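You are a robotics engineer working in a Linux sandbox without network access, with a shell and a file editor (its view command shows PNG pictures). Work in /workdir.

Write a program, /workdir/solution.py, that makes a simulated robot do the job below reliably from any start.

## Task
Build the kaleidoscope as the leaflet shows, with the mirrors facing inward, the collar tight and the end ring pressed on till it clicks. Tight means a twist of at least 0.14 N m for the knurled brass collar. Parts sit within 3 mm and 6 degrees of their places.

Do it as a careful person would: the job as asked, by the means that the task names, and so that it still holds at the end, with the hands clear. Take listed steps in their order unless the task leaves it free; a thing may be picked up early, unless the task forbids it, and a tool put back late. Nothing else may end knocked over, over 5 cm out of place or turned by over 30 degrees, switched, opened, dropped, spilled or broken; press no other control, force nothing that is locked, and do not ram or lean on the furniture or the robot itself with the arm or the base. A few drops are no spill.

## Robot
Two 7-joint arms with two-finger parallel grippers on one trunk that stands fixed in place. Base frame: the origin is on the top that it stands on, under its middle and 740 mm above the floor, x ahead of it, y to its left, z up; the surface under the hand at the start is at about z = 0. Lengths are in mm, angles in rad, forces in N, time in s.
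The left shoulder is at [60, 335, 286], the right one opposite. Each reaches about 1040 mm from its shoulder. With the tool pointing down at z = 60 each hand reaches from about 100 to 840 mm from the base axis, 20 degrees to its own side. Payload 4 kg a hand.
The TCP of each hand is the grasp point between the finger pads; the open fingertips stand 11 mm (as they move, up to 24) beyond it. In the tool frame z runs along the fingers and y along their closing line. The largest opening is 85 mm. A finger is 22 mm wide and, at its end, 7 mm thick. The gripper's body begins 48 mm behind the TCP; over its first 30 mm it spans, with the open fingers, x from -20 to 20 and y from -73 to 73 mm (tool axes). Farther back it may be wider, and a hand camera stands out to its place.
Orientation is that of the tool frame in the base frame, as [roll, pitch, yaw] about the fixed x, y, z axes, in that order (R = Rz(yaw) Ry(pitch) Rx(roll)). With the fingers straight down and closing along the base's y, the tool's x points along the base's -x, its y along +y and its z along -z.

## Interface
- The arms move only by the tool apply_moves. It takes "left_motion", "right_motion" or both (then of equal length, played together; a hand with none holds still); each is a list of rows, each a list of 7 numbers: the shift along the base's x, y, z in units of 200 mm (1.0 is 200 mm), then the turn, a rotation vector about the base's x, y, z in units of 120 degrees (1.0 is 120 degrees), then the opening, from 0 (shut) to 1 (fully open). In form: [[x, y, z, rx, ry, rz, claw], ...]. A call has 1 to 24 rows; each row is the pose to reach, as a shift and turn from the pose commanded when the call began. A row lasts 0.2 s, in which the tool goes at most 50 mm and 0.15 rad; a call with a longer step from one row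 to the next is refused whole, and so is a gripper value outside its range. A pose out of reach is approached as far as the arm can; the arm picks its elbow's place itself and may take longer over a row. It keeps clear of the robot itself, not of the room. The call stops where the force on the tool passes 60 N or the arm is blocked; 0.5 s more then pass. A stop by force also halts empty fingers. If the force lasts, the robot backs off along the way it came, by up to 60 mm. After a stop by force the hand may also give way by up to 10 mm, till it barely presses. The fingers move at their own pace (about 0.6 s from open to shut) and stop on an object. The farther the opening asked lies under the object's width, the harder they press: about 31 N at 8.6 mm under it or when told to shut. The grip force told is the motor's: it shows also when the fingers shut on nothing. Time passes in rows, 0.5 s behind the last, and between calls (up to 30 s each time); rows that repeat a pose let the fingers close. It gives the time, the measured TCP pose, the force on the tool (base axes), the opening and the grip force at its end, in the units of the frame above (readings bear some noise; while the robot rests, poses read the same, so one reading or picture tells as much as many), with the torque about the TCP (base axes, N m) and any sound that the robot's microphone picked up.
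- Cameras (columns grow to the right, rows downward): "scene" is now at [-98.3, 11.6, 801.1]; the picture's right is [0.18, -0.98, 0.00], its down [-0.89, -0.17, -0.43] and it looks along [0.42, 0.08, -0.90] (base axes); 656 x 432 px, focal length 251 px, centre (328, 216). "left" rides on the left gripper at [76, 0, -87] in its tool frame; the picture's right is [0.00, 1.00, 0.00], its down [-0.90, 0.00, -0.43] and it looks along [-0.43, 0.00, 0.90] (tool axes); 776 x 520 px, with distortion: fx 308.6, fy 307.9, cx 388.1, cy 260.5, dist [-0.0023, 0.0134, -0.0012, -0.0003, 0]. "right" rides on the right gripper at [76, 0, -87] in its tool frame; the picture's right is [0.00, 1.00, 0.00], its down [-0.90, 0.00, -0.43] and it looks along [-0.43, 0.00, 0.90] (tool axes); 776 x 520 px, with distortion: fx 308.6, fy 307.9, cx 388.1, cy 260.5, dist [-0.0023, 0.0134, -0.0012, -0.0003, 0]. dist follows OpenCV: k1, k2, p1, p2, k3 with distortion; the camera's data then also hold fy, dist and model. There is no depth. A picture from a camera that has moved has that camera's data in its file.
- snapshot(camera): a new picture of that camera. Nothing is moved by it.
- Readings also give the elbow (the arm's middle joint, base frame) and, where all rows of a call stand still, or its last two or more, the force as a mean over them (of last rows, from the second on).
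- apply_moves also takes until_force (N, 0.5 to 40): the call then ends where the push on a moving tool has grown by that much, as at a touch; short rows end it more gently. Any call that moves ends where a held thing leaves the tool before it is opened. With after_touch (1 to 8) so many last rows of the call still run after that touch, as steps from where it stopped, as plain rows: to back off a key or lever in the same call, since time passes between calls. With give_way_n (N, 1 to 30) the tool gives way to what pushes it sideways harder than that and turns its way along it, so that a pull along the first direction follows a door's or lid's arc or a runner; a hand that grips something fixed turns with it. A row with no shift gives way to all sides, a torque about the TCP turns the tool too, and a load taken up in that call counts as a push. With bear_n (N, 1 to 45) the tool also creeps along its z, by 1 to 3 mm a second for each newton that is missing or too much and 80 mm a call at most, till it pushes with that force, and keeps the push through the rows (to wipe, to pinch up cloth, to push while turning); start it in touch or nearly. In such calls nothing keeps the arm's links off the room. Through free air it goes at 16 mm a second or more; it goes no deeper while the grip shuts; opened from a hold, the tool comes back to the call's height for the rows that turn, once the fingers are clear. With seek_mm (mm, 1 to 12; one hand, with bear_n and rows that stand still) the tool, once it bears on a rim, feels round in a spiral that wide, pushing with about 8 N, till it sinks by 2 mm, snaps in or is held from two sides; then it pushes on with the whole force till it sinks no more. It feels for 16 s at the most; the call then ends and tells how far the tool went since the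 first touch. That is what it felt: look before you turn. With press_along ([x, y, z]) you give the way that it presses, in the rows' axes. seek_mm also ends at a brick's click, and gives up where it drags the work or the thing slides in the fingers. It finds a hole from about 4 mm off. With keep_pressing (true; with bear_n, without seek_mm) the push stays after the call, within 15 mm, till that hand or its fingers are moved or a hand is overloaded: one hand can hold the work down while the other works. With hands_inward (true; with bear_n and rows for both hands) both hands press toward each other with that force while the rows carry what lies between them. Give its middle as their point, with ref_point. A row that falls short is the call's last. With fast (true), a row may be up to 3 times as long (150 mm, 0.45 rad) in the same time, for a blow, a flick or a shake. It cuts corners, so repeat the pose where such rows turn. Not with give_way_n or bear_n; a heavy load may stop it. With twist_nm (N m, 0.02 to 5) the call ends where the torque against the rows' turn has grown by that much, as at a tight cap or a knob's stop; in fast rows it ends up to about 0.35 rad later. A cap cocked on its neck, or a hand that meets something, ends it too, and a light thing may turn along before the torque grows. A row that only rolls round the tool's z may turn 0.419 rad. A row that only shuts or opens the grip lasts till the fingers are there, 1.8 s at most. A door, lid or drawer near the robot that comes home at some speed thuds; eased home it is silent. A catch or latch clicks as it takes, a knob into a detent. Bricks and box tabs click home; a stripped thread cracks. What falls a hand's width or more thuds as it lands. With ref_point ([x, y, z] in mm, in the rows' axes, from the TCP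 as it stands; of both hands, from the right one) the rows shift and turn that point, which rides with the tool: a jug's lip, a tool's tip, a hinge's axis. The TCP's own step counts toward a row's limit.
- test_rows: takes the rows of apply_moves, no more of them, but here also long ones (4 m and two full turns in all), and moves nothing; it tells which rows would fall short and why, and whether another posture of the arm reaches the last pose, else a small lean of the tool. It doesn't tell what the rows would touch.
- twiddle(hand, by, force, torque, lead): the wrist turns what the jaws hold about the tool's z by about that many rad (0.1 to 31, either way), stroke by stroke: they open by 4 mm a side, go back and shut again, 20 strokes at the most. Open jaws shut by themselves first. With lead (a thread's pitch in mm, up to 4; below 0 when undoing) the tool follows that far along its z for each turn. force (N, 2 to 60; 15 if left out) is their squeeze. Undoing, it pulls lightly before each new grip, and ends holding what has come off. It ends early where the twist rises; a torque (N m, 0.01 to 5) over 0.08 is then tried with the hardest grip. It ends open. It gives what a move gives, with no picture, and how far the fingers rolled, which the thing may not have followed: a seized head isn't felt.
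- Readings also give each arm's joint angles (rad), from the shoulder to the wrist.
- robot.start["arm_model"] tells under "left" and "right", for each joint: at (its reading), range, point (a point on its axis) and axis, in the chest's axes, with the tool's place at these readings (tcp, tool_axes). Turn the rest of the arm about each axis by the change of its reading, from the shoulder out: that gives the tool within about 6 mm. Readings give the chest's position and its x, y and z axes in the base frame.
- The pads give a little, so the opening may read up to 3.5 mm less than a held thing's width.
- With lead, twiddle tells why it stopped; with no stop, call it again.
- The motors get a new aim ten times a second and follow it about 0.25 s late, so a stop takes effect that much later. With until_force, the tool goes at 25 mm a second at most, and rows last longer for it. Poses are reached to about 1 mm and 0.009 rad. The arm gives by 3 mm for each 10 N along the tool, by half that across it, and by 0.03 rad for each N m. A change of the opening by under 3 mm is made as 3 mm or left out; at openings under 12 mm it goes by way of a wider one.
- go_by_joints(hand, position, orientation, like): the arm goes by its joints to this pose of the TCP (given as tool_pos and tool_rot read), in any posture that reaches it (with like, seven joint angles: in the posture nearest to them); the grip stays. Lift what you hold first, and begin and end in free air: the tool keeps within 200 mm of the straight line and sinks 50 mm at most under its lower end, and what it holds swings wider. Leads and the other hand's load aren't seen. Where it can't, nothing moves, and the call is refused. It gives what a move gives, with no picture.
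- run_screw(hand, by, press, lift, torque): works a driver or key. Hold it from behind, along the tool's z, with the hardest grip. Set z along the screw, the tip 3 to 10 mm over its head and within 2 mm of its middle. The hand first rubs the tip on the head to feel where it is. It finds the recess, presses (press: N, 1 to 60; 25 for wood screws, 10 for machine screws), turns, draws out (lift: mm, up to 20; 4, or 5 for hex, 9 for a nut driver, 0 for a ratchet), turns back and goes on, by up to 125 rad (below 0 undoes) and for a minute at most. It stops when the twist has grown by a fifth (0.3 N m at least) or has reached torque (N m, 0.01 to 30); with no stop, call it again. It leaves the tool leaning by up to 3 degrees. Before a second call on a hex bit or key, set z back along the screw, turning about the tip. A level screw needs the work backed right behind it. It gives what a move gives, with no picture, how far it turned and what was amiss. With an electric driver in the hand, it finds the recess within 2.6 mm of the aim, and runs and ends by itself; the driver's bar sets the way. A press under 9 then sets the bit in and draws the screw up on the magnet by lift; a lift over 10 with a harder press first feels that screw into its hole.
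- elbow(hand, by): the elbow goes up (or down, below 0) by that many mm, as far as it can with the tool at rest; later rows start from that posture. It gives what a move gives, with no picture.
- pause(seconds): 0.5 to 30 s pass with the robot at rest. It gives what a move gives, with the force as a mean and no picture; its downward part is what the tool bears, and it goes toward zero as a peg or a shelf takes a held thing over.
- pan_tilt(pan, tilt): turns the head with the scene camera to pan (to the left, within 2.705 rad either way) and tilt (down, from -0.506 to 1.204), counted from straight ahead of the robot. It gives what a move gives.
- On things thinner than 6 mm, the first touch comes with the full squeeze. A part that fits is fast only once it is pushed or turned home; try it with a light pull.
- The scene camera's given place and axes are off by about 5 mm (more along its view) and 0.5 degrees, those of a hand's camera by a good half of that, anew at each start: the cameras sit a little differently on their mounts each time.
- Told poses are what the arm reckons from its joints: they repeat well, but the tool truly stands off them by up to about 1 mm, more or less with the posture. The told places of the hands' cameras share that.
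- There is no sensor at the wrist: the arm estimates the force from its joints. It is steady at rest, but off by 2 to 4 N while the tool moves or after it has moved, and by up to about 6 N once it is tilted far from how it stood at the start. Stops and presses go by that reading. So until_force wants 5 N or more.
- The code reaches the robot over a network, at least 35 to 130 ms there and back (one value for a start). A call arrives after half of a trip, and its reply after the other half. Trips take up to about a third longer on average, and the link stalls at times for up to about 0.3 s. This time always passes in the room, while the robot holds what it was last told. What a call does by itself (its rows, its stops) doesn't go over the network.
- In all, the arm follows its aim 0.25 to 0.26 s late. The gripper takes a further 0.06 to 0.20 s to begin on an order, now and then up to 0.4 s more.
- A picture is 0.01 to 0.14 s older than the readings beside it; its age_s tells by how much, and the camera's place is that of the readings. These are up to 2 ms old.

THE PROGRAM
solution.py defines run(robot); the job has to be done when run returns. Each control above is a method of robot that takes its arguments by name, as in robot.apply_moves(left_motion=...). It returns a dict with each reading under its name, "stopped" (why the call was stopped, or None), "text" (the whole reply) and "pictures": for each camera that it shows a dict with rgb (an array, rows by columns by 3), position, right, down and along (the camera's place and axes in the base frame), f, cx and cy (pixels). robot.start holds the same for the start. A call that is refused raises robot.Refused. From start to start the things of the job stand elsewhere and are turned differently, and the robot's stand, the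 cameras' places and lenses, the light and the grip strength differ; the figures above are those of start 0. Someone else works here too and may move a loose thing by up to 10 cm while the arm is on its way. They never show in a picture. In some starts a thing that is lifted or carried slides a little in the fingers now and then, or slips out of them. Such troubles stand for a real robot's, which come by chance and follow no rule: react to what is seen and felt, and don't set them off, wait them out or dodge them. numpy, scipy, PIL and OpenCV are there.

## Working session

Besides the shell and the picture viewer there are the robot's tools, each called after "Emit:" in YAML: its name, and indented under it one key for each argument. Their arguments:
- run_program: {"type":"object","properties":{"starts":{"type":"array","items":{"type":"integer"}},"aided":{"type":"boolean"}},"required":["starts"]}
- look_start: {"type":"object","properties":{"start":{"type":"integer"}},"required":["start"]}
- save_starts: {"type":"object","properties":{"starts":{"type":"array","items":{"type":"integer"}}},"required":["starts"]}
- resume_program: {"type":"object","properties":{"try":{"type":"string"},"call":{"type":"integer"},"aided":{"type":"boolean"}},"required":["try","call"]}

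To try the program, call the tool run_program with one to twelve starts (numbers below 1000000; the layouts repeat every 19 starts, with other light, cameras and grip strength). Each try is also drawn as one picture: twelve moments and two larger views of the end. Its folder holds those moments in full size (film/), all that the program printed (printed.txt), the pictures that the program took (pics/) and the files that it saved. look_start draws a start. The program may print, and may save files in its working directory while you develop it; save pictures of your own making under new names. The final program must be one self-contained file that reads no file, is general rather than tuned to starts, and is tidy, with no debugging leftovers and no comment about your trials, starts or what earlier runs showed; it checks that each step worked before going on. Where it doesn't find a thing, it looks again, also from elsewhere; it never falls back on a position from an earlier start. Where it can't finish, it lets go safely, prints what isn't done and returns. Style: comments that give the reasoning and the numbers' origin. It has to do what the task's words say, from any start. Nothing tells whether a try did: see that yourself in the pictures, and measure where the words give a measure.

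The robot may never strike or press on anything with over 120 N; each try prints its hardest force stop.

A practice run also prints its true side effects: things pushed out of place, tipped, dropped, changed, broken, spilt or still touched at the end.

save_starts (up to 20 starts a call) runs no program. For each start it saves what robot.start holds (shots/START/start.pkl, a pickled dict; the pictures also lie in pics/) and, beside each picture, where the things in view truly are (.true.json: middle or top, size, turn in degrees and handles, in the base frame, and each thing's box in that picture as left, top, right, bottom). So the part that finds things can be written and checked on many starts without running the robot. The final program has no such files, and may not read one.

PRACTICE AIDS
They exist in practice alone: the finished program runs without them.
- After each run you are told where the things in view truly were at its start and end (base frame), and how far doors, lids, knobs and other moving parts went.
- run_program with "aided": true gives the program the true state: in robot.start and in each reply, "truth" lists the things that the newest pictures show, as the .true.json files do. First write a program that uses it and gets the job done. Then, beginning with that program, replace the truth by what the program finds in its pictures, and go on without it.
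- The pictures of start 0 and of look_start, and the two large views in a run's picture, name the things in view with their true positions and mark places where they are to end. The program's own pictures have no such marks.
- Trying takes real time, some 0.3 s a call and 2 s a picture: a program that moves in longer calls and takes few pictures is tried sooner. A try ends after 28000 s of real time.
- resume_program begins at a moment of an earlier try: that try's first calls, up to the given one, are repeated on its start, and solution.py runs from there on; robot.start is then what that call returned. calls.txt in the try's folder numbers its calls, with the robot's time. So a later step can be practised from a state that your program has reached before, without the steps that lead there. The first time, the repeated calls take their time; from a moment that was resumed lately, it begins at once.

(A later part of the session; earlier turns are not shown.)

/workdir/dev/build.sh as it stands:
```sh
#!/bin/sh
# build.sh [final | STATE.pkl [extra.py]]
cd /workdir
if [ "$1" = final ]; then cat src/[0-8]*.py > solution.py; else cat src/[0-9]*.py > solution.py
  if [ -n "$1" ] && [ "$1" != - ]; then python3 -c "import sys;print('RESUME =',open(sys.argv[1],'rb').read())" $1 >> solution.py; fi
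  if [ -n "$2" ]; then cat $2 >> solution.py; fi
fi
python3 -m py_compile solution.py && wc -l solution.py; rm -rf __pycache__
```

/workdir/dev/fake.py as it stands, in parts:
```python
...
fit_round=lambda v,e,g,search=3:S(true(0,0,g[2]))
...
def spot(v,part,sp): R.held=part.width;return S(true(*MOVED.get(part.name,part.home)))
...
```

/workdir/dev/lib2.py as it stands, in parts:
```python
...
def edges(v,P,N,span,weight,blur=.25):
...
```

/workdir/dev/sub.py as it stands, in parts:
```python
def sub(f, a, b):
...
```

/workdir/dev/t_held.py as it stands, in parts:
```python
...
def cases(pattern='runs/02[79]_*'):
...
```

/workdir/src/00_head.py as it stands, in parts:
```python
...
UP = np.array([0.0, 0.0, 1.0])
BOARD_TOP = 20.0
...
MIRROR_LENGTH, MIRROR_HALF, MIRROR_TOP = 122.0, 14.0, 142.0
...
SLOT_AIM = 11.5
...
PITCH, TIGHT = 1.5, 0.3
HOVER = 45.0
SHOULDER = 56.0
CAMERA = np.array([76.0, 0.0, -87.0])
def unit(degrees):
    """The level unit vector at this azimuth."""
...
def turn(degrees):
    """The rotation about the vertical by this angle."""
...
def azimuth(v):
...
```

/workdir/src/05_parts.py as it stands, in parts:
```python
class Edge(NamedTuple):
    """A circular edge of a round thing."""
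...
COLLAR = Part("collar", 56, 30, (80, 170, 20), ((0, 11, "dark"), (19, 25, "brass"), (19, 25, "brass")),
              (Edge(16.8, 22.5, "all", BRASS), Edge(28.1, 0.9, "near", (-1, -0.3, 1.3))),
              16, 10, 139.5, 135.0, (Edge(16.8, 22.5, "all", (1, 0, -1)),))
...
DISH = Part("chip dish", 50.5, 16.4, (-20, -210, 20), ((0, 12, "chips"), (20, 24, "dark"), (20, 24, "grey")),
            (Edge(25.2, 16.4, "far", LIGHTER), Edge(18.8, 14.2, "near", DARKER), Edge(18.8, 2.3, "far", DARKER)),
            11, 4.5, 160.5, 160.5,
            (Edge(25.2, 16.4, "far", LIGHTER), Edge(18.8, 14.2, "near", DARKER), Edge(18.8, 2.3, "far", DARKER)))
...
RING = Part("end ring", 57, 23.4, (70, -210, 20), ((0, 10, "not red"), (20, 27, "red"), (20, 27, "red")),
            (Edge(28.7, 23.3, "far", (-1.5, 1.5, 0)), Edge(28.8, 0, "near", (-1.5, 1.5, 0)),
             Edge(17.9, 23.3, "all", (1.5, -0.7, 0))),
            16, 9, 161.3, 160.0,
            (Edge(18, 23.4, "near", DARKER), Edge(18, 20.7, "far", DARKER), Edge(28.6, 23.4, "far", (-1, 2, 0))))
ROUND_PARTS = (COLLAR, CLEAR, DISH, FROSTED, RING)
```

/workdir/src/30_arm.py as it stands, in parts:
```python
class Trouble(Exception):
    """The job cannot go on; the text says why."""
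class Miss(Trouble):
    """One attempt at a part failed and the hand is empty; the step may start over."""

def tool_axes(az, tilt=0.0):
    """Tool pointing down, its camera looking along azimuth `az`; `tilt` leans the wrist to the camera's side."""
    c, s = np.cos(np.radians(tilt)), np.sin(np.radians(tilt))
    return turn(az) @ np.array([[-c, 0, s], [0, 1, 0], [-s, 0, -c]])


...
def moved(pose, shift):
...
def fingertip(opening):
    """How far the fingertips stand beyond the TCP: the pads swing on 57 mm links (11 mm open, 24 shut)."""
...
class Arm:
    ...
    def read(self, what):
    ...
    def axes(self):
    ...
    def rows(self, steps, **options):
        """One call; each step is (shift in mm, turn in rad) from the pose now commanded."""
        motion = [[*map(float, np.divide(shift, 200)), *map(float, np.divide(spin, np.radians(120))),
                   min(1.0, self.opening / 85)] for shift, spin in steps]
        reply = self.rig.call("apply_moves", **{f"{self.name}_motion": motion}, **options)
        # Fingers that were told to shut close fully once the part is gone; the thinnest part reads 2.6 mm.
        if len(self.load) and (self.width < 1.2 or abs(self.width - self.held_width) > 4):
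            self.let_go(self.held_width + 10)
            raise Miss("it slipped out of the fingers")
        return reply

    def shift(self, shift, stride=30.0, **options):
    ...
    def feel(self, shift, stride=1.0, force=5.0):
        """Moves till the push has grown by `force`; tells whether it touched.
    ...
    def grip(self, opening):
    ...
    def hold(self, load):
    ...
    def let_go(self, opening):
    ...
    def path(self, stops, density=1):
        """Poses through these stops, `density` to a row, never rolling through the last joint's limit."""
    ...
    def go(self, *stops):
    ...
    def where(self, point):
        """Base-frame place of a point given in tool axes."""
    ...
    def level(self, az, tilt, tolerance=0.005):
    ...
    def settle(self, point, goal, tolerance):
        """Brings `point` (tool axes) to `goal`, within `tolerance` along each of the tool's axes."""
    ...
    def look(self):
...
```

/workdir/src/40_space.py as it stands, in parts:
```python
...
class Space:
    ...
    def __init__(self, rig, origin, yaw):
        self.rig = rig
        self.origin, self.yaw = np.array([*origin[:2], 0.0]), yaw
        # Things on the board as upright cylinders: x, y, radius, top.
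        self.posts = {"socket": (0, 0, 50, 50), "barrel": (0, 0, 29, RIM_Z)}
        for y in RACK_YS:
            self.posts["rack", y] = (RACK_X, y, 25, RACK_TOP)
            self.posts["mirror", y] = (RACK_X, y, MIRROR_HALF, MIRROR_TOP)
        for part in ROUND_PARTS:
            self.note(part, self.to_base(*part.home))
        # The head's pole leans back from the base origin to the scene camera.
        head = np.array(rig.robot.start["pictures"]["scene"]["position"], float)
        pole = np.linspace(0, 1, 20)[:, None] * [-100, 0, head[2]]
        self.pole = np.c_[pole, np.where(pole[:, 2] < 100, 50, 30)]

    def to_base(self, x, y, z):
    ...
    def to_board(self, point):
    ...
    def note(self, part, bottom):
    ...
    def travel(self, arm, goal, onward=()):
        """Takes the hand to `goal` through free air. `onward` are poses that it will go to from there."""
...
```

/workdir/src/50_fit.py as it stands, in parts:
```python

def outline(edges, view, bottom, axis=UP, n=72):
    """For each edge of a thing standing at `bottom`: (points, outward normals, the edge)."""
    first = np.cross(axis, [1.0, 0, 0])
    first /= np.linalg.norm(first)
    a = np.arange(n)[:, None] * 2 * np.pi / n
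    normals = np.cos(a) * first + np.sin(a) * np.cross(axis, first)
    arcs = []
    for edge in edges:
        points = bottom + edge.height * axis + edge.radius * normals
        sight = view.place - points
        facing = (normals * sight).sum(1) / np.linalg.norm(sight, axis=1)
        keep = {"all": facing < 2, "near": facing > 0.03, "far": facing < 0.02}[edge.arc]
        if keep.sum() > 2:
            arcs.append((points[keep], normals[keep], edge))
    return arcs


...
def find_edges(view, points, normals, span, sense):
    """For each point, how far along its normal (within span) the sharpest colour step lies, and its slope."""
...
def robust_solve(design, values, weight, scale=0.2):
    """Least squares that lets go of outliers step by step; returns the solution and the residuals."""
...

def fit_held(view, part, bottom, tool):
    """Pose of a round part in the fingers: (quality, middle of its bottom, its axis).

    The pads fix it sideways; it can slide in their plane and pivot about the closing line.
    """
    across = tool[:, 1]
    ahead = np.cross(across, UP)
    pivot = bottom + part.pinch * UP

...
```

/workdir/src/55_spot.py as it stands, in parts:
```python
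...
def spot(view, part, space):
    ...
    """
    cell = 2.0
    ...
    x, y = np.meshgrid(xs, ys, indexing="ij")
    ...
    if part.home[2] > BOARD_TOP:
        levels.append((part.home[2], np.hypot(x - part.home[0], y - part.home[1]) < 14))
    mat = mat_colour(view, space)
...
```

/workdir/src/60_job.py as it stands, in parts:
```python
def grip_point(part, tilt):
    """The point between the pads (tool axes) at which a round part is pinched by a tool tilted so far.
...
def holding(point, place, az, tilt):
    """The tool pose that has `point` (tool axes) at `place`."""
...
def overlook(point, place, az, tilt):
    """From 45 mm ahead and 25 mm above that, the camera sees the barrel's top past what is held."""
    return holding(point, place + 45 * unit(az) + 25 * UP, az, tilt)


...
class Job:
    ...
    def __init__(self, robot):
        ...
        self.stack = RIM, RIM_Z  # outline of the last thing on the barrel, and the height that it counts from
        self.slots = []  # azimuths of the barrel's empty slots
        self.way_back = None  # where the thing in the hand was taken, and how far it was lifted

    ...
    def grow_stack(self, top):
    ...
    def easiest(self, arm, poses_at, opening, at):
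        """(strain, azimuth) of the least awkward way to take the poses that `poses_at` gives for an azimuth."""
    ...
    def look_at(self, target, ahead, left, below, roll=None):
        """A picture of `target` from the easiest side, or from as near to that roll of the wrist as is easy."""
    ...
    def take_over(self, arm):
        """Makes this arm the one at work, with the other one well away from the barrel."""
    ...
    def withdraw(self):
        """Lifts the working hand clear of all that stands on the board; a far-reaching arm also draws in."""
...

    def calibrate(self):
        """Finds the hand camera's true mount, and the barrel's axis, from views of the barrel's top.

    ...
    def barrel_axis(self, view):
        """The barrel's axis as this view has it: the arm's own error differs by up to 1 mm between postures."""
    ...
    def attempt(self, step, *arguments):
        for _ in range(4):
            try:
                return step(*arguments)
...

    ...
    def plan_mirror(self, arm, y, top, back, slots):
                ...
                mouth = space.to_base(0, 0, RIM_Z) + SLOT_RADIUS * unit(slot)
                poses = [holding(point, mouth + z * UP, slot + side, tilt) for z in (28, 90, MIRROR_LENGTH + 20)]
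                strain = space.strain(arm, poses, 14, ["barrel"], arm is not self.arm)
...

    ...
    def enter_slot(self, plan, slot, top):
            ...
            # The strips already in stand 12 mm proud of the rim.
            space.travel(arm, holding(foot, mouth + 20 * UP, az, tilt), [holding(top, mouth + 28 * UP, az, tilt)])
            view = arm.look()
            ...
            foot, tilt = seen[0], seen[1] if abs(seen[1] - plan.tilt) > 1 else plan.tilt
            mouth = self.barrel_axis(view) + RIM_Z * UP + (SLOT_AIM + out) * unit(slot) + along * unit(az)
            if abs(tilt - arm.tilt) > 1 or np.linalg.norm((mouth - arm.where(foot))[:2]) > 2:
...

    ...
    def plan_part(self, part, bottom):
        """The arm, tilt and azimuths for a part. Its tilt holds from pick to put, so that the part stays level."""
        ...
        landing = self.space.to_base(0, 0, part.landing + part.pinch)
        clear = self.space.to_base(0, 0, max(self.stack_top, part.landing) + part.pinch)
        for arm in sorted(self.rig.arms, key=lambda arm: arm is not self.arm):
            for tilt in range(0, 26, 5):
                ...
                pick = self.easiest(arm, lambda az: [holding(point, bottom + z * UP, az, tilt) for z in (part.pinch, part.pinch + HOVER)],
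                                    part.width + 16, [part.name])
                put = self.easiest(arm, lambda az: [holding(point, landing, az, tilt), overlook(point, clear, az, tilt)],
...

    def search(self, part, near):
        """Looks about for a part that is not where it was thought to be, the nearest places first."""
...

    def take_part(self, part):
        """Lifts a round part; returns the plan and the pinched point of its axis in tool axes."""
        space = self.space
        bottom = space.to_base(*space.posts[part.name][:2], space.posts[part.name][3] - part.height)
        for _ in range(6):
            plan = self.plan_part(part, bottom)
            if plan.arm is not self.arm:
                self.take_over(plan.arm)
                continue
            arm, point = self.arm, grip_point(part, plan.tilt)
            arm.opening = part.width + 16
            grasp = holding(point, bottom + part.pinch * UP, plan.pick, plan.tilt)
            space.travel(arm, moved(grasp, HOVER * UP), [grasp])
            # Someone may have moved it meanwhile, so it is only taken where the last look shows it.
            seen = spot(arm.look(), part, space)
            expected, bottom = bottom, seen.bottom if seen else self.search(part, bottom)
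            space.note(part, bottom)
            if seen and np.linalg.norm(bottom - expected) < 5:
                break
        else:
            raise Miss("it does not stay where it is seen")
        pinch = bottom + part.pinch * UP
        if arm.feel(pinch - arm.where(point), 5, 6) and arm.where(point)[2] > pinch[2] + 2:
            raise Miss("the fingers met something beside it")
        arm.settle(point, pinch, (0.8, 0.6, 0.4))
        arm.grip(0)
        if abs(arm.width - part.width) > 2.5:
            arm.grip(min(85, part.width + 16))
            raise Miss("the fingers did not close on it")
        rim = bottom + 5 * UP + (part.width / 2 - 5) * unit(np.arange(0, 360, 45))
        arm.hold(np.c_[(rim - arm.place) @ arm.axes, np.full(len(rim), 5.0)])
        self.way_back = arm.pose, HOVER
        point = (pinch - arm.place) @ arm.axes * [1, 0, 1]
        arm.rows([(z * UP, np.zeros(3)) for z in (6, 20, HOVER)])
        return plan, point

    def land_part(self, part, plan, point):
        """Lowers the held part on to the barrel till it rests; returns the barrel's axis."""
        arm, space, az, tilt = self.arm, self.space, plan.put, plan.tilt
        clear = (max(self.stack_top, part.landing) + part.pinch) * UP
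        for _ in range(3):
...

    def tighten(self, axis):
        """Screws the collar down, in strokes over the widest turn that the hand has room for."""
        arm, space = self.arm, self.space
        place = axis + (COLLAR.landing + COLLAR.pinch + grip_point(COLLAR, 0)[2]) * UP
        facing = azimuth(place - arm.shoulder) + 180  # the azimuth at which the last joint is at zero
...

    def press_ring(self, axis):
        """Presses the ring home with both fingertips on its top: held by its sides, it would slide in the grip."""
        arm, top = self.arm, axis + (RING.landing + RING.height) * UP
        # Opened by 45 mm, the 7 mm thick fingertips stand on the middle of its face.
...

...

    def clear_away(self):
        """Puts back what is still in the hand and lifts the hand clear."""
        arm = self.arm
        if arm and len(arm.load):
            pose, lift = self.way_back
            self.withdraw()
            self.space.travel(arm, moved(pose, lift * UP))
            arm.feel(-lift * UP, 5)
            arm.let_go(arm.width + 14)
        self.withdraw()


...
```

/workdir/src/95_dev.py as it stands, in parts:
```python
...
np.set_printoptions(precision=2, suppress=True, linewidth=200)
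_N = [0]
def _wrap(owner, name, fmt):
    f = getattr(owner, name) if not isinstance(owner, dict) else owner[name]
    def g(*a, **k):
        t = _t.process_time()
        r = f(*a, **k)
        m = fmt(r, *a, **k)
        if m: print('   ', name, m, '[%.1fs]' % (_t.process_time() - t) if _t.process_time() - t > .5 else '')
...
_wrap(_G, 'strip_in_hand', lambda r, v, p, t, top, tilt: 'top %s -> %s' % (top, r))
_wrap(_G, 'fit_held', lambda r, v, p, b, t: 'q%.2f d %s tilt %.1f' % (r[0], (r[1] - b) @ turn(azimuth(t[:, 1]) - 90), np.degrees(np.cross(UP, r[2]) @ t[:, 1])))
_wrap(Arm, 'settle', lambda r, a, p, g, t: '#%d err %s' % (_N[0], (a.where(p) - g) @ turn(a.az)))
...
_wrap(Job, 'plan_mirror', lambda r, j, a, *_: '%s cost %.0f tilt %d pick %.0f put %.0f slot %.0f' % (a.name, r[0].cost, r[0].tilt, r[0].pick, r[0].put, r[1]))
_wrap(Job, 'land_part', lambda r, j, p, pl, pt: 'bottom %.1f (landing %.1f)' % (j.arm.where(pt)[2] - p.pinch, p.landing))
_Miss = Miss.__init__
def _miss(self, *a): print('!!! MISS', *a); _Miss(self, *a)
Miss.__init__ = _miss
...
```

View /tmp/m.png

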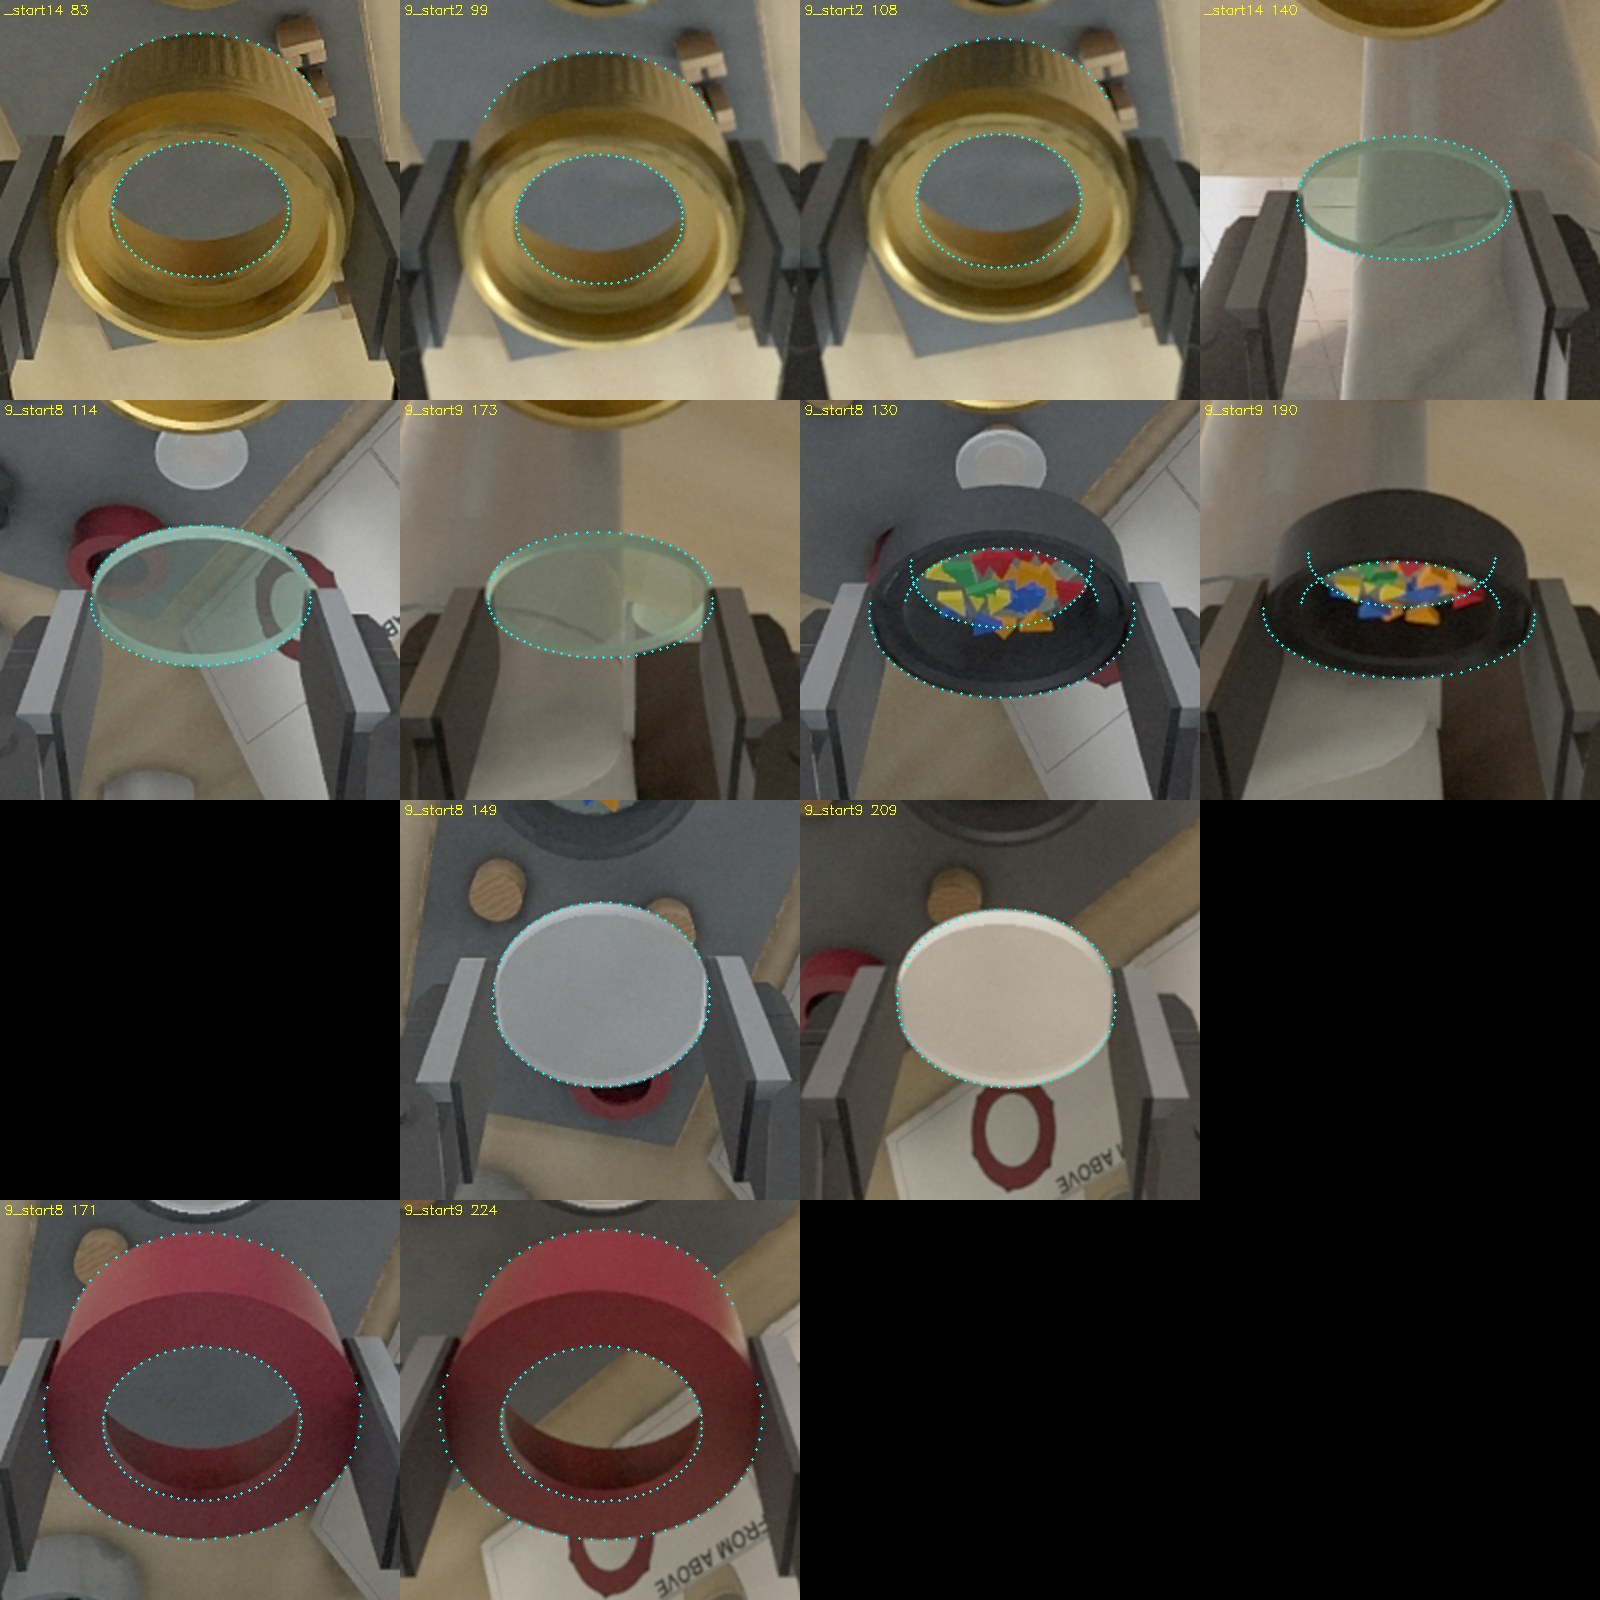

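```bash
cd /workdir && cat > /tmp/t.py <<'E'
exec(open('/workdir/dev/t_held.py').read().split("if __name__")[0])
C=list(cases())
pickle.dump([(r,c,p.name) for r,c,v,p,b,t in C],open('/tmp/c.pkl','wb'))
def meas(name,edge):
    rows=[]
    for run,c,v,p,b,t in C:
        if p.name!=name or 'start2' in run[-6:]: continue
        q,bb,ax=fit_held(v,p,b,t)
        for pts,n,e in outline([edge],v,bb,ax):
            free=np.abs((pts-bb)@t[:,1])<p.width/2-4
            pts,n=pts[free],n[free]
            off,sl=find_edges(v,pts,n,2.5,None)
            s=v.place-pts; k=(n*s).sum(1)/(s@ax)   # dr = -k*dh
            x,res=robust_solve(np.c_[k*0+1,-k],off,np.clip(sl/10,0,1))
            rows.append([edge.radius+x[0],edge.height+x[1],np.median(off),(abs(res)<.3).mean()])
    print(name,edge,'\n',np.median(rows,0),np.std(rows,0))
meas('chip dish',Edge(25.2,4.5,'near'))
meas('chip dish',Edge(25.2,3,'near'))
meas('collar',Edge(25,30,'far'))
meas('collar',Edge(25.5,29,'far'))
E
python3 /tmp/t.py
```

```text
chip dish Edge(radius=25.2, height=4.5, arc='near', sense=None) 
 [24.97  4.1  -0.    0.78] [0.61 0.86 0.24 0.11]
chip dish Edge(radius=25.2, height=3, arc='near', sense=None) 
 [24.9   4.06 -0.79  0.78] [0.71 0.97 0.25 0.12]
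collar Edge(radius=25, height=30, arc='far', sense=None) 
 [23.6  30.62 -0.73  0.61] [1.43 1.93 1.35 0.17]
collar Edge(radius=25.5, height=29, arc='far', sense=None) 
 [24.79 29.29 -0.19  0.67] [2.09 2.4  0.98 0.18]
```

```bash
cd /workdir && cat > /tmp/t.py <<'E'
exec(open('/workdir/dev/t_held.py').read().split("if __name__")[0])
C=list(cases())
def ev(name,edges):
    R=[]
    for run,c,v,p,b,t in C:
        if p.name!=name: continue
        p=p._replace(edges=edges or p.edges)
        q,bb,ax=fit_held(v,p,b,t)
        r=[q,*((bb+p.pinch*ax-b-p.pinch*UP)@turn(azimuth(t[:,1])-90)),np.degrees(np.cross(UP,ax)@t[:,1])]
        if run.endswith('start2') and name=='collar': print('   slid',np.array(r))
        else: R.append(r)
    R=np.array(R);print(name,len(R),'mean',R.mean(0),'sd',R.std(0),'min',R.min(0),'max',R.max(0))
for p in ROUND_PARTS: ev(p.name,None)
ev('collar',COLLAR.edges+(Edge(25.3,29,'far'),))
ev('collar',COLLAR.edges+(Edge(28,22,'near'),))
ev('chip dish',DISH.edges+(Edge(25.2,4.5,'near'),))
ev('chip dish',DISH.edges[:2]+(Edge(25.2,4.5,'near'),))
E
python3 /tmp/t.py
```

```text
   slid [ 0.85  3.1  -0.44 -3.84  2.49]
   slid [ 0.84  0.98 -0.48 -6.72  0.13]
   slid [ 0.85  0.86 -0.66 -6.44  0.19]
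collar 15 mean [ 0.87  0.03 -0.13 -0.49  0.55] sd [0.03 0.67 0.52 1.9  1.21] min [ 0.81 -1.53 -0.93 -3.5  -0.69] max [0.92 1.2  0.65 1.72 2.49]
clear pane 15 mean [0.79 0.77 0.07 0.16 0.44] sd [0.12 1.78 0.43 0.89 0.99] min [ 0.6  -2.19 -0.93 -1.46 -0.8 ] max [1.   5.93 0.83 2.14 3.64]
chip dish 14 mean [ 0.71  0.13 -0.09  0.33  0.46] sd [0.12 0.89 0.31 0.66 0.26] min [ 0.43 -1.44 -0.76 -1.24 -0.22] max [0.86 2.16 0.4  1.62 0.85]
frosted pane 14 mean [ 0.96  0.64  0.07  0.08 -0.15] sd [0.08 1.38 0.47 0.89 0.66] min [ 0.77 -1.34 -0.77 -1.86 -1.84] max [1.   4.12 0.91 1.5  0.73]
end ring 26 mean [ 0.86 -0.41  0.07  0.78 -0.29] sd [0.04 0.77 0.59 0.46 1.35] min [ 0.79 -1.67 -1.23 -0.26 -4.76] max [0.93 0.81 0.96 1.63 0.99]
   slid [ 0.65  2.24 -0.33 -1.86  1.22]
   slid [ 0.88  0.69 -0.51 -6.01 -0.23]
   slid [ 0.88  0.68 -0.64 -5.98 -0.13]
collar 15 mean [ 0.8  -0.1  -0.11 -0.17  0.29] sd [0.11 0.89 0.52 1.43 1.  ] min [ 0.62 -1.5  -0.82 -3.59 -0.75] max [0.93 1.76 0.67 1.69 2.51]
   slid [ 0.71  3.16 -0.45 -3.91  2.68]
   slid [  0.74   2.56  -0.42 -10.46   2.65]
   slid [  0.69   2.5   -0.49 -10.39   2.91]
collar 15 mean [ 0.71  0.86 -0.13 -2.29  2.02] sd [0.03 0.93 0.51 1.63 1.26] min [ 0.67 -0.5  -0.84 -4.05 -0.54] max [0.77 2.76 0.65 1.19 4.05]
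chip dish 14 mean [ 0.72  0.07 -0.06  0.31  0.39] sd [0.11 0.69 0.39 0.43 0.33] min [ 0.51 -1.42 -0.74 -0.25 -0.48] max [0.85 1.26 0.8  1.26 0.88]
chip dish 14 mean [ 0.83  0.17 -0.09  0.25  0.22] sd [0.1  0.68 0.37 0.45 0.36] min [ 0.59 -1.34 -0.73 -0.44 -0.74] max [0.95 1.39 0.69 1.19 0.65]
```

```bash
cd /workdir && for r in runs/029_*; do echo "$r: $(grep -E "TRUE.*(pane|collar|dish)|fit_held" $r/printed.txt | grep -A1 TRUE | grep -v '^--' | sed 's/knurled brass //;s/ round pane//;s/glass chip //;s/fit_held//;s/TRUE/\n /;s/  */ /g' | tr -d '\n' | sed 's/  */ /g')"; done
```

```text
runs/029_start10:  collar [ 0.96 0.67 -11.2 ] tilt 1 q0.88 d [ 0.65 -0.15 -3.02] tilt 2.0 clear [ 0. 0. -19.4] tilt 1 q0.98 d [0.13 0.1 0.36] tilt -0.0 dish [ 0.63 -0.1 -19.1 ] tilt 1 q0.79 d [-0.08 -0.09 0.6 ] tilt 0.7 frosted [ 0.3 -0.52 -19.3 ] tilt 0 q1.00 d [ 0.62 0.21 -0.15] tilt -0.5 
runs/029_start11:  collar [ -0.77 -0.62 -12. ] tilt 0 q0.88 d [ 0.17 0.44 -3.06] tilt 2.0 clear [ 1.55 0.01 -21.1 ] tilt 2 q0.65 d [ 0.55 -0.61 1.33] tilt 0.2 dish [ -1.28 -0.25 -21.7 ] tilt 1 q0.75 d [ 0.62 -0.17 0.43] tilt 0.4 frosted [ -0.05 -0.72 -18.3 ] tilt 2 q1.00 d [ 0.28 -0.25 0.35] tilt -0.5 
runs/029_start14:  collar [ -1.19 0.19 -10.2 ] tilt 0 q0.82 d [-0.86 -0.03 -2.79] tilt 2.3 clear [ 3.8 -0.11 -22. ] tilt 0 q0.79 d [ 2.56 0.83 -0.73] tilt 0.1 
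runs/029_start17:  collar [ -0.15 0.17 -10.8 ] tilt 0 q0.92 d [-0.07 -0.63 1.28] tilt -0.6 clear [ 3.6 0.21 -21.2 ] tilt 1 q0.88 d [ 0.18 0.77 -0.19] tilt 0.6 dish [ 1.84 -0.02 -21.7 ] tilt 0 q0.55 d [ 0.54 0.24 -0.36] tilt 0.4 frosted [ -0.07 0.07 -19.1 ] tilt 1 q1.00 d [1.95 0.21 0.47] tilt 0.7 
runs/029_start2:  collar [ 0.97 -0.16 -11.9 ] tilt 0 q0.85 d [ 2.4 -0.44 -3.82] tilt 2.5 collar [ 0.44 -0.5 -18.6 ] tilt 0 q0.84 d [ 0.95 -0.48 -6.72] tilt 0.1 collar [ 0.84 0.33 -17.4 ] tilt 1 q0.85 d [ 0.81 -0.66 -6.44] tilt 0.2 
runs/029_start20:  collar [ 0.85 -0.09 -10.5 ] tilt 0 q0.91 d [-0.03 0.61 -0.14] tilt -0.7 clear [ 0.64 0.49 -20.5 ] tilt 1 q1.00 d [ 1.32 0.3 -0.02] tilt 0.8 dish [ 0.82 -0.22 -18.7 ] tilt 0 q0.86 d [1.03 0.4 0.1 ] tilt -0.2 frosted [ 1.34 0.08 -19.2 ] tilt 2 q1.00 d [0.64 0.63 0.51] tilt 0.3 
runs/029_start4:  collar [ 0.82 0.01 -11.4 ] tilt 0 q0.90 d [-0.03 -0.34 0.24] tilt -0.1 clear [ -0.74 -0.31 -19.9 ] tilt 2 q0.83 d [ 1. -0.09 -1.46] tilt -0.3 dish [ 0.81 -0.8 -18.2 ] tilt 1 q0.76 d [-0.35 0.06 0.87] tilt 0.8 frosted [ 0.86 -0.09 -19.2 ] tilt 1 q1.00 d [ 0.13 0.29 -0.64] tilt -0.0 
runs/029_start40:  collar [ -0.92 -0.04 -12.1 ] tilt 1 q0.81 d [-0.81 -0.47 -3.49] tilt 2.4 clear [ 3.48 -0.18 -21.6 ] tilt 2 q0.71 d [ 5.93 0.24 -0.54] tilt -0.3 dish [ 1.76 0.25 -22.3 ] tilt 1 q0.43 d [ 2.07 0.11 -1.24] tilt 0.5 frosted [ -0.07 -0.5 -19.3 ] tilt 2 q0.77 d [ 4.19 0.35 -1.37] tilt -1.8 
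runs/029_start6:  collar [ -0.17 -0.15 -11.3 ] tilt 1 q0.89 d [ 0.21 -0.13 -2.93] tilt 2.5 clear [ 0.41 0.01 -20.4 ] tilt 2 q0.77 d [-1.76 0.15 2.14] tilt 1.4 dish [ -1.78 0.46 -21.1 ] tilt 0 q0.79 d [-0.57 0.18 0.77] tilt 0.2 frosted [ 0.63 -0.1 -18.3 ] tilt 2 q0.85 d [ 0.06 -0.38 1.5 ] tilt 0.6 
runs/029_start7:  collar [-2.74 0.21 -9.9 ] tilt 1 q0.85 d [-1.6 0.51 1.72] tilt 0.2 clear [ -0.91 0.98 -19.9 ] tilt 2 q0.72 d [0.69 0.21 0.48] tilt 0.4 dish [ -0.58 0.01 -18.7 ] tilt 1 q0.84 d [-0.01 -0.24 1.63] tilt 0.6 frosted [ -1.46 -0.26 -18.8 ] tilt 1 q1.00 d [-0.27 -0.77 0.85] tilt 0.1 
runs/029_start8:  collar [ 0.48 0.13 -11.2 ] tilt 0 q0.90 d [-0.24 0.65 -0. ] tilt -0.2 clear [ 0.99 0.57 -21.6 ] tilt 1 q0.94 d [ 0.92 0.12 -0.27] tilt 0.4 dish [ -1.75 -0.04 -20.8 ] tilt 0 q0.78 d [ 1.07 -0.03 -0.17] tilt 0.6 frosted [ 0.2 0.46 -19.7 ] tilt 1 q1.00 d [ 0.43 0.16 -0.49] tilt 0.3 
runs/029_start9:  collar [ 0.49 -0.28 -10.4 ] tilt 0 q0.86 d [-0.09 -0.93 0.28] tilt -0.2 clear [ 2.86 -0.06 -21.1 ] tilt 2 q0.60 d [ 0.7 0.23 -0.23] tilt -0.1 dish [ 2.85 -0.28 -21.7 ] tilt 0 q0.59 d [-0.49 -0.01 0.03] tilt 0.4 frosted [ 0.5 0.35 -20.1 ] tilt 2 q0.80 d [ 2.92 0.91 -1.86] tilt -1.2 
```

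```bash
cd /workdir && cp -r src /tmp/src_029 && python3 - <<'E'
import sys,re; sys.path.insert(0,'dev')
from sub import sub
s=open('src/50_fit.py').read()
a=s.index('def fit_held'); b=s.index('def calibrate')
s=s[:a]+s[b:]
s=s.replace('''def outline(edges, view, bottom, axis=UP, n=72):
    """For each edge of a thing standing at `bottom`: (points, outward normals, the edge)."""
    first = np.cross(axis, [1.0, 0, 0])
    first /= np.linalg.norm(first)
    a = np.arange(n)[:, None] * 2 * np.pi / n
    normals = np.cos(a) * first + np.sin(a) * np.cross(axis, first)
    arcs = []
    for edge in edges:
        points = bottom + edge.height * axis + edge.radius * normals
''','''def outline(edges, view, bottom):
    """For each edge of a thing standing at `bottom`: (points, outward normals, the edge)."""
    normals, arcs = unit(np.arange(0, 360, 5.0)), []
    for edge in edges:
        points = bottom + edge.height * UP + edge.radius * normals
''')
open('src/50_fit.py','w').write(s)
sub('40_space.py','''            self.note(part, self.to_base(*part.home))
''','''            self.note(part, self.to_base(*part.home))
            if part.home[2] > BOARD_TOP:
                self.posts["post", part.name] = (*part.home[:2], POST_RADIUS, part.home[2])
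''')
sub('00_head.py','''SLOT_AIM''','''POST_RADIUS = 13.0
SLOT_AIM''')
sub('55_spot.py','''y - part.home[1]) < 14''','''y - part.home[1]) < POST_RADIUS''')
sub('30_arm.py','''            raise Miss("it slipped out of the fingers")''','''            raise Slip("it slipped out of the fingers")''')
sub('30_arm.py','''def tool_axes(''','''class Slip(Miss):
    """The thing has left the fingers on the way."""


def tool_axes(''')
s=open('src/60_job.py').read()
a=s.index('    def take_part'); b=s.index('    def tighten')
s=s[:a]+'''    def take_part(self, part):
        """Lifts a round part; returns the plan and the pinched point of its axis in tool axes."""
        space = self.space
        bottom = space.to_base(*space.posts[part.name][:2], space.posts[part.name][3] - part.height)
        for _ in range(6):
            # Off its post, a pane leaves the fingertips no room under it.
            held = part if bottom[2] > BOARD_TOP + 1 else part._replace(depth=min(part.depth, part.pinch))
            plan = self.plan_part(held, bottom)
            if plan.arm is not self.arm:
                self.take_over(plan.arm)
                continue
            arm, point = self.arm, grip_point(held, plan.tilt)
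            arm.opening = part.width + 16
            grasp = holding(point, bottom + part.pinch * UP, plan.pick, plan.tilt)
            space.travel(arm, moved(grasp, HOVER * UP), [grasp])
            # Someone may have moved it meanwhile, so it is only taken where the last look shows it.
            seen = spot(arm.look(), part, space)
            expected, bottom = bottom, seen.bottom if seen else self.search(part, bottom)
            space.note(part, bottom)
            if seen and np.linalg.norm(bottom - expected) < 5:
                break
        else:
            raise Miss("it does not stay where it is seen")
        pinch = bottom + part.pinch * UP
        if arm.feel(pinch - arm.where(point), 5, 6) and arm.where(point)[2] > pinch[2] + 2:
            # Something unknown stands under a fingertip, so the next plan has to turn the fingers away from here.
            for side in (1, -1):
                x, y, z = space.to_board(arm.where([0, side * (arm.opening / 2 + 4), fingertip(arm.opening)]))
                space.posts["touched", part.name, side] = (x, y, 2, z)
            raise Miss("the fingers met something beside it")
        arm.settle(point, pinch, (0.8, 0.6, 0.4))
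        arm.grip(0)
        if abs(arm.width - part.width) > 2.5:
            arm.grip(min(85, part.width + 16))
            raise Miss("the fingers did not close on it")
        rim = bottom + (5 - SLIDE) * UP + (part.width / 2 - 5) * unit(np.arange(0, 360, 45))
        arm.hold(np.c_[(rim - arm.place) @ arm.axes, np.full(len(rim), 5.0)])
        self.way_back = arm.pose, HOVER
        point = (pinch - arm.place) @ arm.axes * [1, 0, 1]
        arm.rows([(z * UP, np.zeros(3)) for z in (6, 20, HOVER)])
        return plan, point

    def land_part(self, part, plan, point):
        """Lowers the held part on to the barrel till it rests there, and lets go."""
        arm, space, az, tilt = self.arm, self.space, plan.put, plan.tilt
        clear = (max(self.stack_top, part.landing) + part.pinch + SLIDE) * UP

        def excess():
            return arm.where(point)[2] - part.pinch - part.landing

        for _ in range(2):
            space.travel(arm, overlook(point, space.origin + clear, az, tilt), [holding(point, space.origin + clear, az, tilt)])
            # The frosted pane lies loose by over a millimetre, so the ring is aimed at the barrel itself.
            self.axis = space.origin if part is RING else self.barrel_axis(arm.look())
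            arm.go(holding(point, self.axis + clear + 6 * UP, az, tilt))
            arm.level(az, tilt)
            arm.settle(point, self.axis + clear + 3 * UP, (0.3, 0.3, 1.0))
            # 8 N carry it over a chamfer; the arm gives 2.5 mm before the push is that large.
            if not arm.feel(-(SLIDE - 1) * UP, 2, 8):
                arm.feel(-(excess() + 5.5) * UP, 1, 8)
            # Resting too high, it has caught on a rim or has slid down in the fingers. Feeling round cures
            # the first; the rims that it could not leave that way stand 14 mm or more over its landing.
            if excess() > 2:
                arm.rows([(np.zeros(3), np.zeros(3))] * 2, bear_n=9, seek_mm=3)
            if excess() < 12:
                arm.let_go(part.width + 10)
                return
            arm.shift(25 * UP)
        self.put_back()
        raise Miss("it does not go on to the barrel")

    def lies_in_place(self, part, z, looks):
        """Whether the part's outline shows on the barrel's axis with its bottom at z, in one of so many looks."""
        arm, place = self.arm, self.axis + z * UP
        arm.shift(max(0.0, z + part.height + 35 - arm.place[2]) * UP)
        for roll in (None, 0, 90, -90)[:looks]:
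            view = self.look_at(place + part.height * UP, 40, 0, 150, roll)
            seen = view and fit_round(view, part.seated, place, 4)
            # The parts have up to 1.5 mm of play; a height error of 4 mm shows as 0.7 mm of growth.
            if seen and seen.quality > 0.5 and np.linalg.norm(seen.bottom - place) < 2.2 and seen.growth < 0.9:
                return True
        return False

    def centre_part(self, part):
        """Shuts the fingers to the part's width from two sides, so that it drops home if it sits on a rim."""
        arm, point = self.arm, grip_point(part, 0)
        pinch = self.axis + (part.landing + part.pinch + 0.7) * UP
        _, az = self.easiest(arm, lambda az: [holding(point, pinch, az + d, 0) for d in (-35, 35)], 85, ["barrel"])
        for d in (-35, 35, -35):
            arm.opening = 85.0
            self.space.travel(arm, holding(point, pinch + 40 * UP, az + d, 0))
            if not arm.feel(pinch + 2 * UP - arm.where(point), 4, 6):
                arm.settle(point, pinch, (0.6, 0.3, 0.4))
                arm.grip(part.width + 0.5)
                arm.grip(part.width + 14)
            arm.shift(40 * UP)

    def fit_part(self, part):
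        space, self.axis = self.space, self.space.origin
        try:
            self.land_part(part, *self.take_part(part))
        except Slip:
            # It has fallen straight down: on to the barrel, where it may still go home, or else on to the board.
            below = np.array([*self.arm.place[:2], BOARD_TOP])
            on_post = np.linalg.norm((space.to_board(below) - part.home)[:2]) < POST_RADIUS
            space.note(part, np.array([*below[:2], part.home[2] if on_post else BOARD_TOP]))
            if np.linalg.norm((below - space.origin)[:2]) > 60:
                raise
            self.centre_part(part)
            if not self.lies_in_place(part, part.landing if part in (COLLAR, RING) else part.seat, 2):
                space.note(part, self.search(part, below))
                raise
        for remedies in (2, 1, 0):
            if part is COLLAR:
                self.tighten()
            if part is RING:
                self.press_ring()
            self.grow_stack(part.seat + part.height)
            if self.lies_in_place(part, part.seat, 3):
                break
            if not remedies or part in (COLLAR, RING):
                raise Trouble("it does not lie in its place")
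            self.centre_part(part)
        del space.posts[part.name]
        self.stack = part.seated, part.seat

'''+s[b:]
s=s.replace('''    def tighten(self, axis):''','''    def tighten(self):''').replace('''        place = axis + (COLLAR.landing''','''        place = self.axis + (COLLAR.landing''')
s=s.replace('''    def press_ring(self, axis):''','''    def press_ring(self):''').replace('''self.arm, axis + (RING.landing''','''self.arm, self.axis + (RING.landing''')
s=s.replace('''    def clear_away(self):
        """Puts back what is still in the hand and lifts the hand clear."""
        arm = self.arm
        if arm and len(arm.load):
            pose, lift = self.way_back
            self.withdraw()
            self.space.travel(arm, moved(pose, lift * UP))
            arm.feel(-lift * UP, 5)
            arm.let_go(arm.width + 14)
        self.withdraw()
''','''    def put_back(self):
        """Sets what is in the hand down where it was taken."""
        arm, (pose, lift) = self.arm, self.way_back
        self.withdraw()
        self.space.travel(arm, moved(pose, lift * UP))
        arm.feel(-lift * UP, 5)
        arm.let_go(arm.width + 14)

    def clear_away(self):
        if self.arm and len(self.arm.load):
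            self.put_back()
        self.withdraw()
''')
s=s.replace('''    """From 45 mm ahead and 25 mm above that, the camera sees the barrel's top past what is held."""
    return holding(point, place + 45 * unit(az) + 25 * UP, az, tilt)''','''    """From 45 mm ahead and 15 mm above that, the camera sees the barrel's top past what is held."""
    return holding(point, place + 45 * unit(az) + 15 * UP, az, tilt)''')
s=s.replace('''max(self.stack_top, part.landing) + part.pinch)
        for arm''','''max(self.stack_top, part.landing) + part.pinch + SLIDE)
        for arm''')
s=s.replace('''part.width + 16, [part.name])''','''part.width + 16, [part.name, ("post", part.name)])''')
s=s.replace('''        self.slots = []  #''','''        self.axis = None  # where the latest part was aimed
        self.slots = []  #''')
s=s.replace('''for _ in range(4):
            try:''','''for _ in range(6):
            try:''')
s=s.replace('''(28, 90, MIRROR_LENGTH + 20)''','''(28, 90, MIRROR_LENGTH + 26)''').replace('''holding(foot, mouth + 20 * UP, az, tilt)''','''holding(foot, mouth + 26 * UP, az, tilt)''')
open('src/60_job.py','w').write(s)
sub('00_head.py','''HOVER = 45.0''','''HOVER = 45.0
SLIDE = 10.0''')
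s=open('src/95_dev.py').read()
s=re.sub(r"_wrap\(_G, 'fit_held'.*\n","",s).replace("'fit_held', ","")
s=s.replace("_N = [0]\n","""_N = [0]
_LOG = open('log.txt', 'w')
_print = print
def print(*a):
    _print(*a, file=_LOG, flush=True)
    if str(a[0]).startswith(('!!!', 'Stopped', 'The ')): _print(*a)
""",1)
s=s.replace("_wrap(Job, 'land_part'","_wrap(Job, 'lies_in_place', lambda r, j, p, *a: p.name + ' ' + str(r))\n_wrap(Job, 'centre_part', lambda r, *a: 'done')\n_wrap(Job, 'land_part'")
s=s.replace("print('!!! MISS', *a)","print('!!! MISS #%d' % _N[0], *a)")
open('src/95_dev.py','w').write(s)
E
dev/build.sh; cat dev/fake.py
```

```text
1516 solution.py
# kinematic stand-in: checks the planning on saved starts without the simulator
import sys,pickle,json,time,glob
exec(''.join(open(f).read() for f in sorted(glob.glob('/workdir/src/[0-8]*.py'))))
np.set_printoptions(precision=0,suppress=True,linewidth=170)
B=json.load(open('/workdir/dev/boards.json'))
class Fake:
    class Refused(Exception): pass
    def __init__(s,n):
        s.start=pickle.load(open(f'/workdir/shots/{n}/start.pkl','rb'));s.st=dict(s.start);s.t=0;s.held=0;s.log=[];s.tw=0
    def put(s,arm,p,R):
        sw=arm.swivel;h=arm.name;r0=arm.roll(*arm.pose)
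        s.st[h+'_tool_pos']=list(p);s.st[h+'_tool_rot']=list(Rotation.from_matrix(R).as_euler('xyz'))
        az=azimuth(R[:,1])-90;t=np.degrees(np.arcsin(-R[2,0]))
        m,u,sd=arm.elbow_circle(arm.wrist(p,az,t));s.st[h+'_elbow']=list(m+u*np.cos(sw)+sd*np.sin(sw))
        q=list(s.st[h+'_joint angles']);q[6]+=-arm.roll_sign*np.radians(wrap(arm.roll(p,az,t)-r0));s.st[h+'_joint angles']=q
        job.rig.reply={**job.rig.reply,**s.st}
        if job.space:
            g=job.space.gaps(arm,arm.pose,arm.opening,sw);g[1:3]=99
            s.least=np.minimum(getattr(s,'least',g),g);s.q7=max(getattr(s,'q7',0),abs(np.degrees(q[6])) if q[5]>0 else 0)
    def apply_moves(s,left_motion=None,right_motion=None,**k):
        arm=job.rig.arms[left_motion is None];rows=np.array(left_motion or right_motion);assert 1<=len(rows)<=24
        p,R=arm.place,arm.axes;lp,lr=np.zeros(3),Rotation.identity()
        for r in rows:
            d,w=r[:3]*200,Rotation.from_rotvec(r[3:6]*np.radians(120))
            assert np.linalg.norm(d-lp)<=50 and (w*lr.inv()).magnitude()<=.15,(d-lp,(w*lr.inv()).magnitude())
            lp,lr=d,w;s.put(arm,p+d,w.as_matrix()@R)
        s.t+=.5+.2*len(rows)
        s.st[arm.name+'_grip_width']=max(rows[-1,6]*85,s.held)
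        return {**s.st,'stopped':None,'text':'heard: snap'}
    def twiddle(s,hand,by,**k):
        s.t+=8;arm=job.rig.arms[hand=='right'];s.tw+=by;stop=s.tw>19
        if s.tw==by: s.log.append('twiddle %.0f from roll %.0f'%(np.degrees(by),arm.roll(*arm.pose)))
        for i in range(10): s.put(arm,arm.place,turn(-np.degrees(by)/10)@arm.axes)
        return {**s.st,'stopped':'torque asked for' if stop else None,'text':'','fingers rolled':.1 if stop else by}
    def elbow(s,hand,by):
        arm=job.rig.arms[hand=='right'];m,u,sd=arm.elbow_circle(arm.wrist(*arm.pose));s.st[hand+'_elbow']=list(m+u);s.log.append('ELBOW');return dict(s.st)
    def go_by_joints(s,hand,like,**k):
        s.st[hand+'_joint angles']=list(like);arm=job.rig.arms[hand=='right'];m,u,sd=arm.elbow_circle(arm.wrist(*arm.pose));s.st[hand+'_elbow']=list(m+u*.99+sd*.1);s.log.append('JOINTS');return dict(s.st)
    def snapshot(s,camera): return {'pictures':{camera:s.start['pictures'][camera]}}
def S(b): return Sighting(np.array(b,float),1,0,None,None)
def true(x,y,z): return np.array([*b[:2],0])+turn(b[2])@[x,y,z]
find_board=lambda v:(np.array(b[:2])+[15,-10],b[2]+1,1.5)
fit_round=lambda v,e,g,search=3:S(true(0,0,g[2]))
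calibrate=lambda v,s,g:(np.zeros(6),s[0].bottom,.1)
slot_direction=lambda v,c:(b[2]+60)%120
def find_strip(v,g,az,r): R.held=2.6;return g
shows_blue=lambda *a:True
mat_colour=lambda *a:0
strip_in_hand=lambda v,p,t,top,tl:(top-122*UP@tool_axes(0,tl),tl)
fit_held=lambda v,p,b,t:(1,b,UP)
MOVED={}
def spot(v,part,sp): R.held=part.width;return S(true(*MOVED.get(part.name,part.home)))
_pp=Job.plan_part
def pp(s,part,bt):
    r=_pp(s,part,bt);R.log.append('%s %s t%d c%.0f'%(part.name[:5],r.arm.name[0],r.tilt,r.cost));return r
Job.plan_part=pp
_es=Job.enter_slot
def es(s,plan,slot,top): R.log.append('m %s t%d c%.0f'%(plan.arm.name[0],plan.tilt,plan.cost));_es(s,plan,slot,top)
Job.enter_slot=es
_mw=Space.make_way
def mw(s,w,*p):
    r=_mw(s,w,*p)
    if r: R.log.append('WAY %s'%s.rig.other(w).place)
    return r
Space.make_way=mw
_pl=Space.plan
def pl(s,a,g):
    t=time.time();r=_pl(s,a,g)
    if r[0]<12 or time.time()-t>1: R.log.append('GAP %.0f %.0fs'%(r[0],time.time()-t))
    return r
Space.plan=pl
_ji=Job.__init__
def ji(s,r):
    global job;_ji(s,r);job=s
Job.__init__=ji
if __name__=='__main__':
  for n in sys.argv[1:]:
    n,*d=n.split(',');b=np.array(B[n])+([float(x) for x in d] or 0);R=Fake(n);t=time.time();print('start',n,end=' ');run(R)
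    print('   t %.0f cpu %.0f'%(R.t,time.time()-t),R.least,'q7 %.0f'%R.q7,' | '.join(R.log))
```

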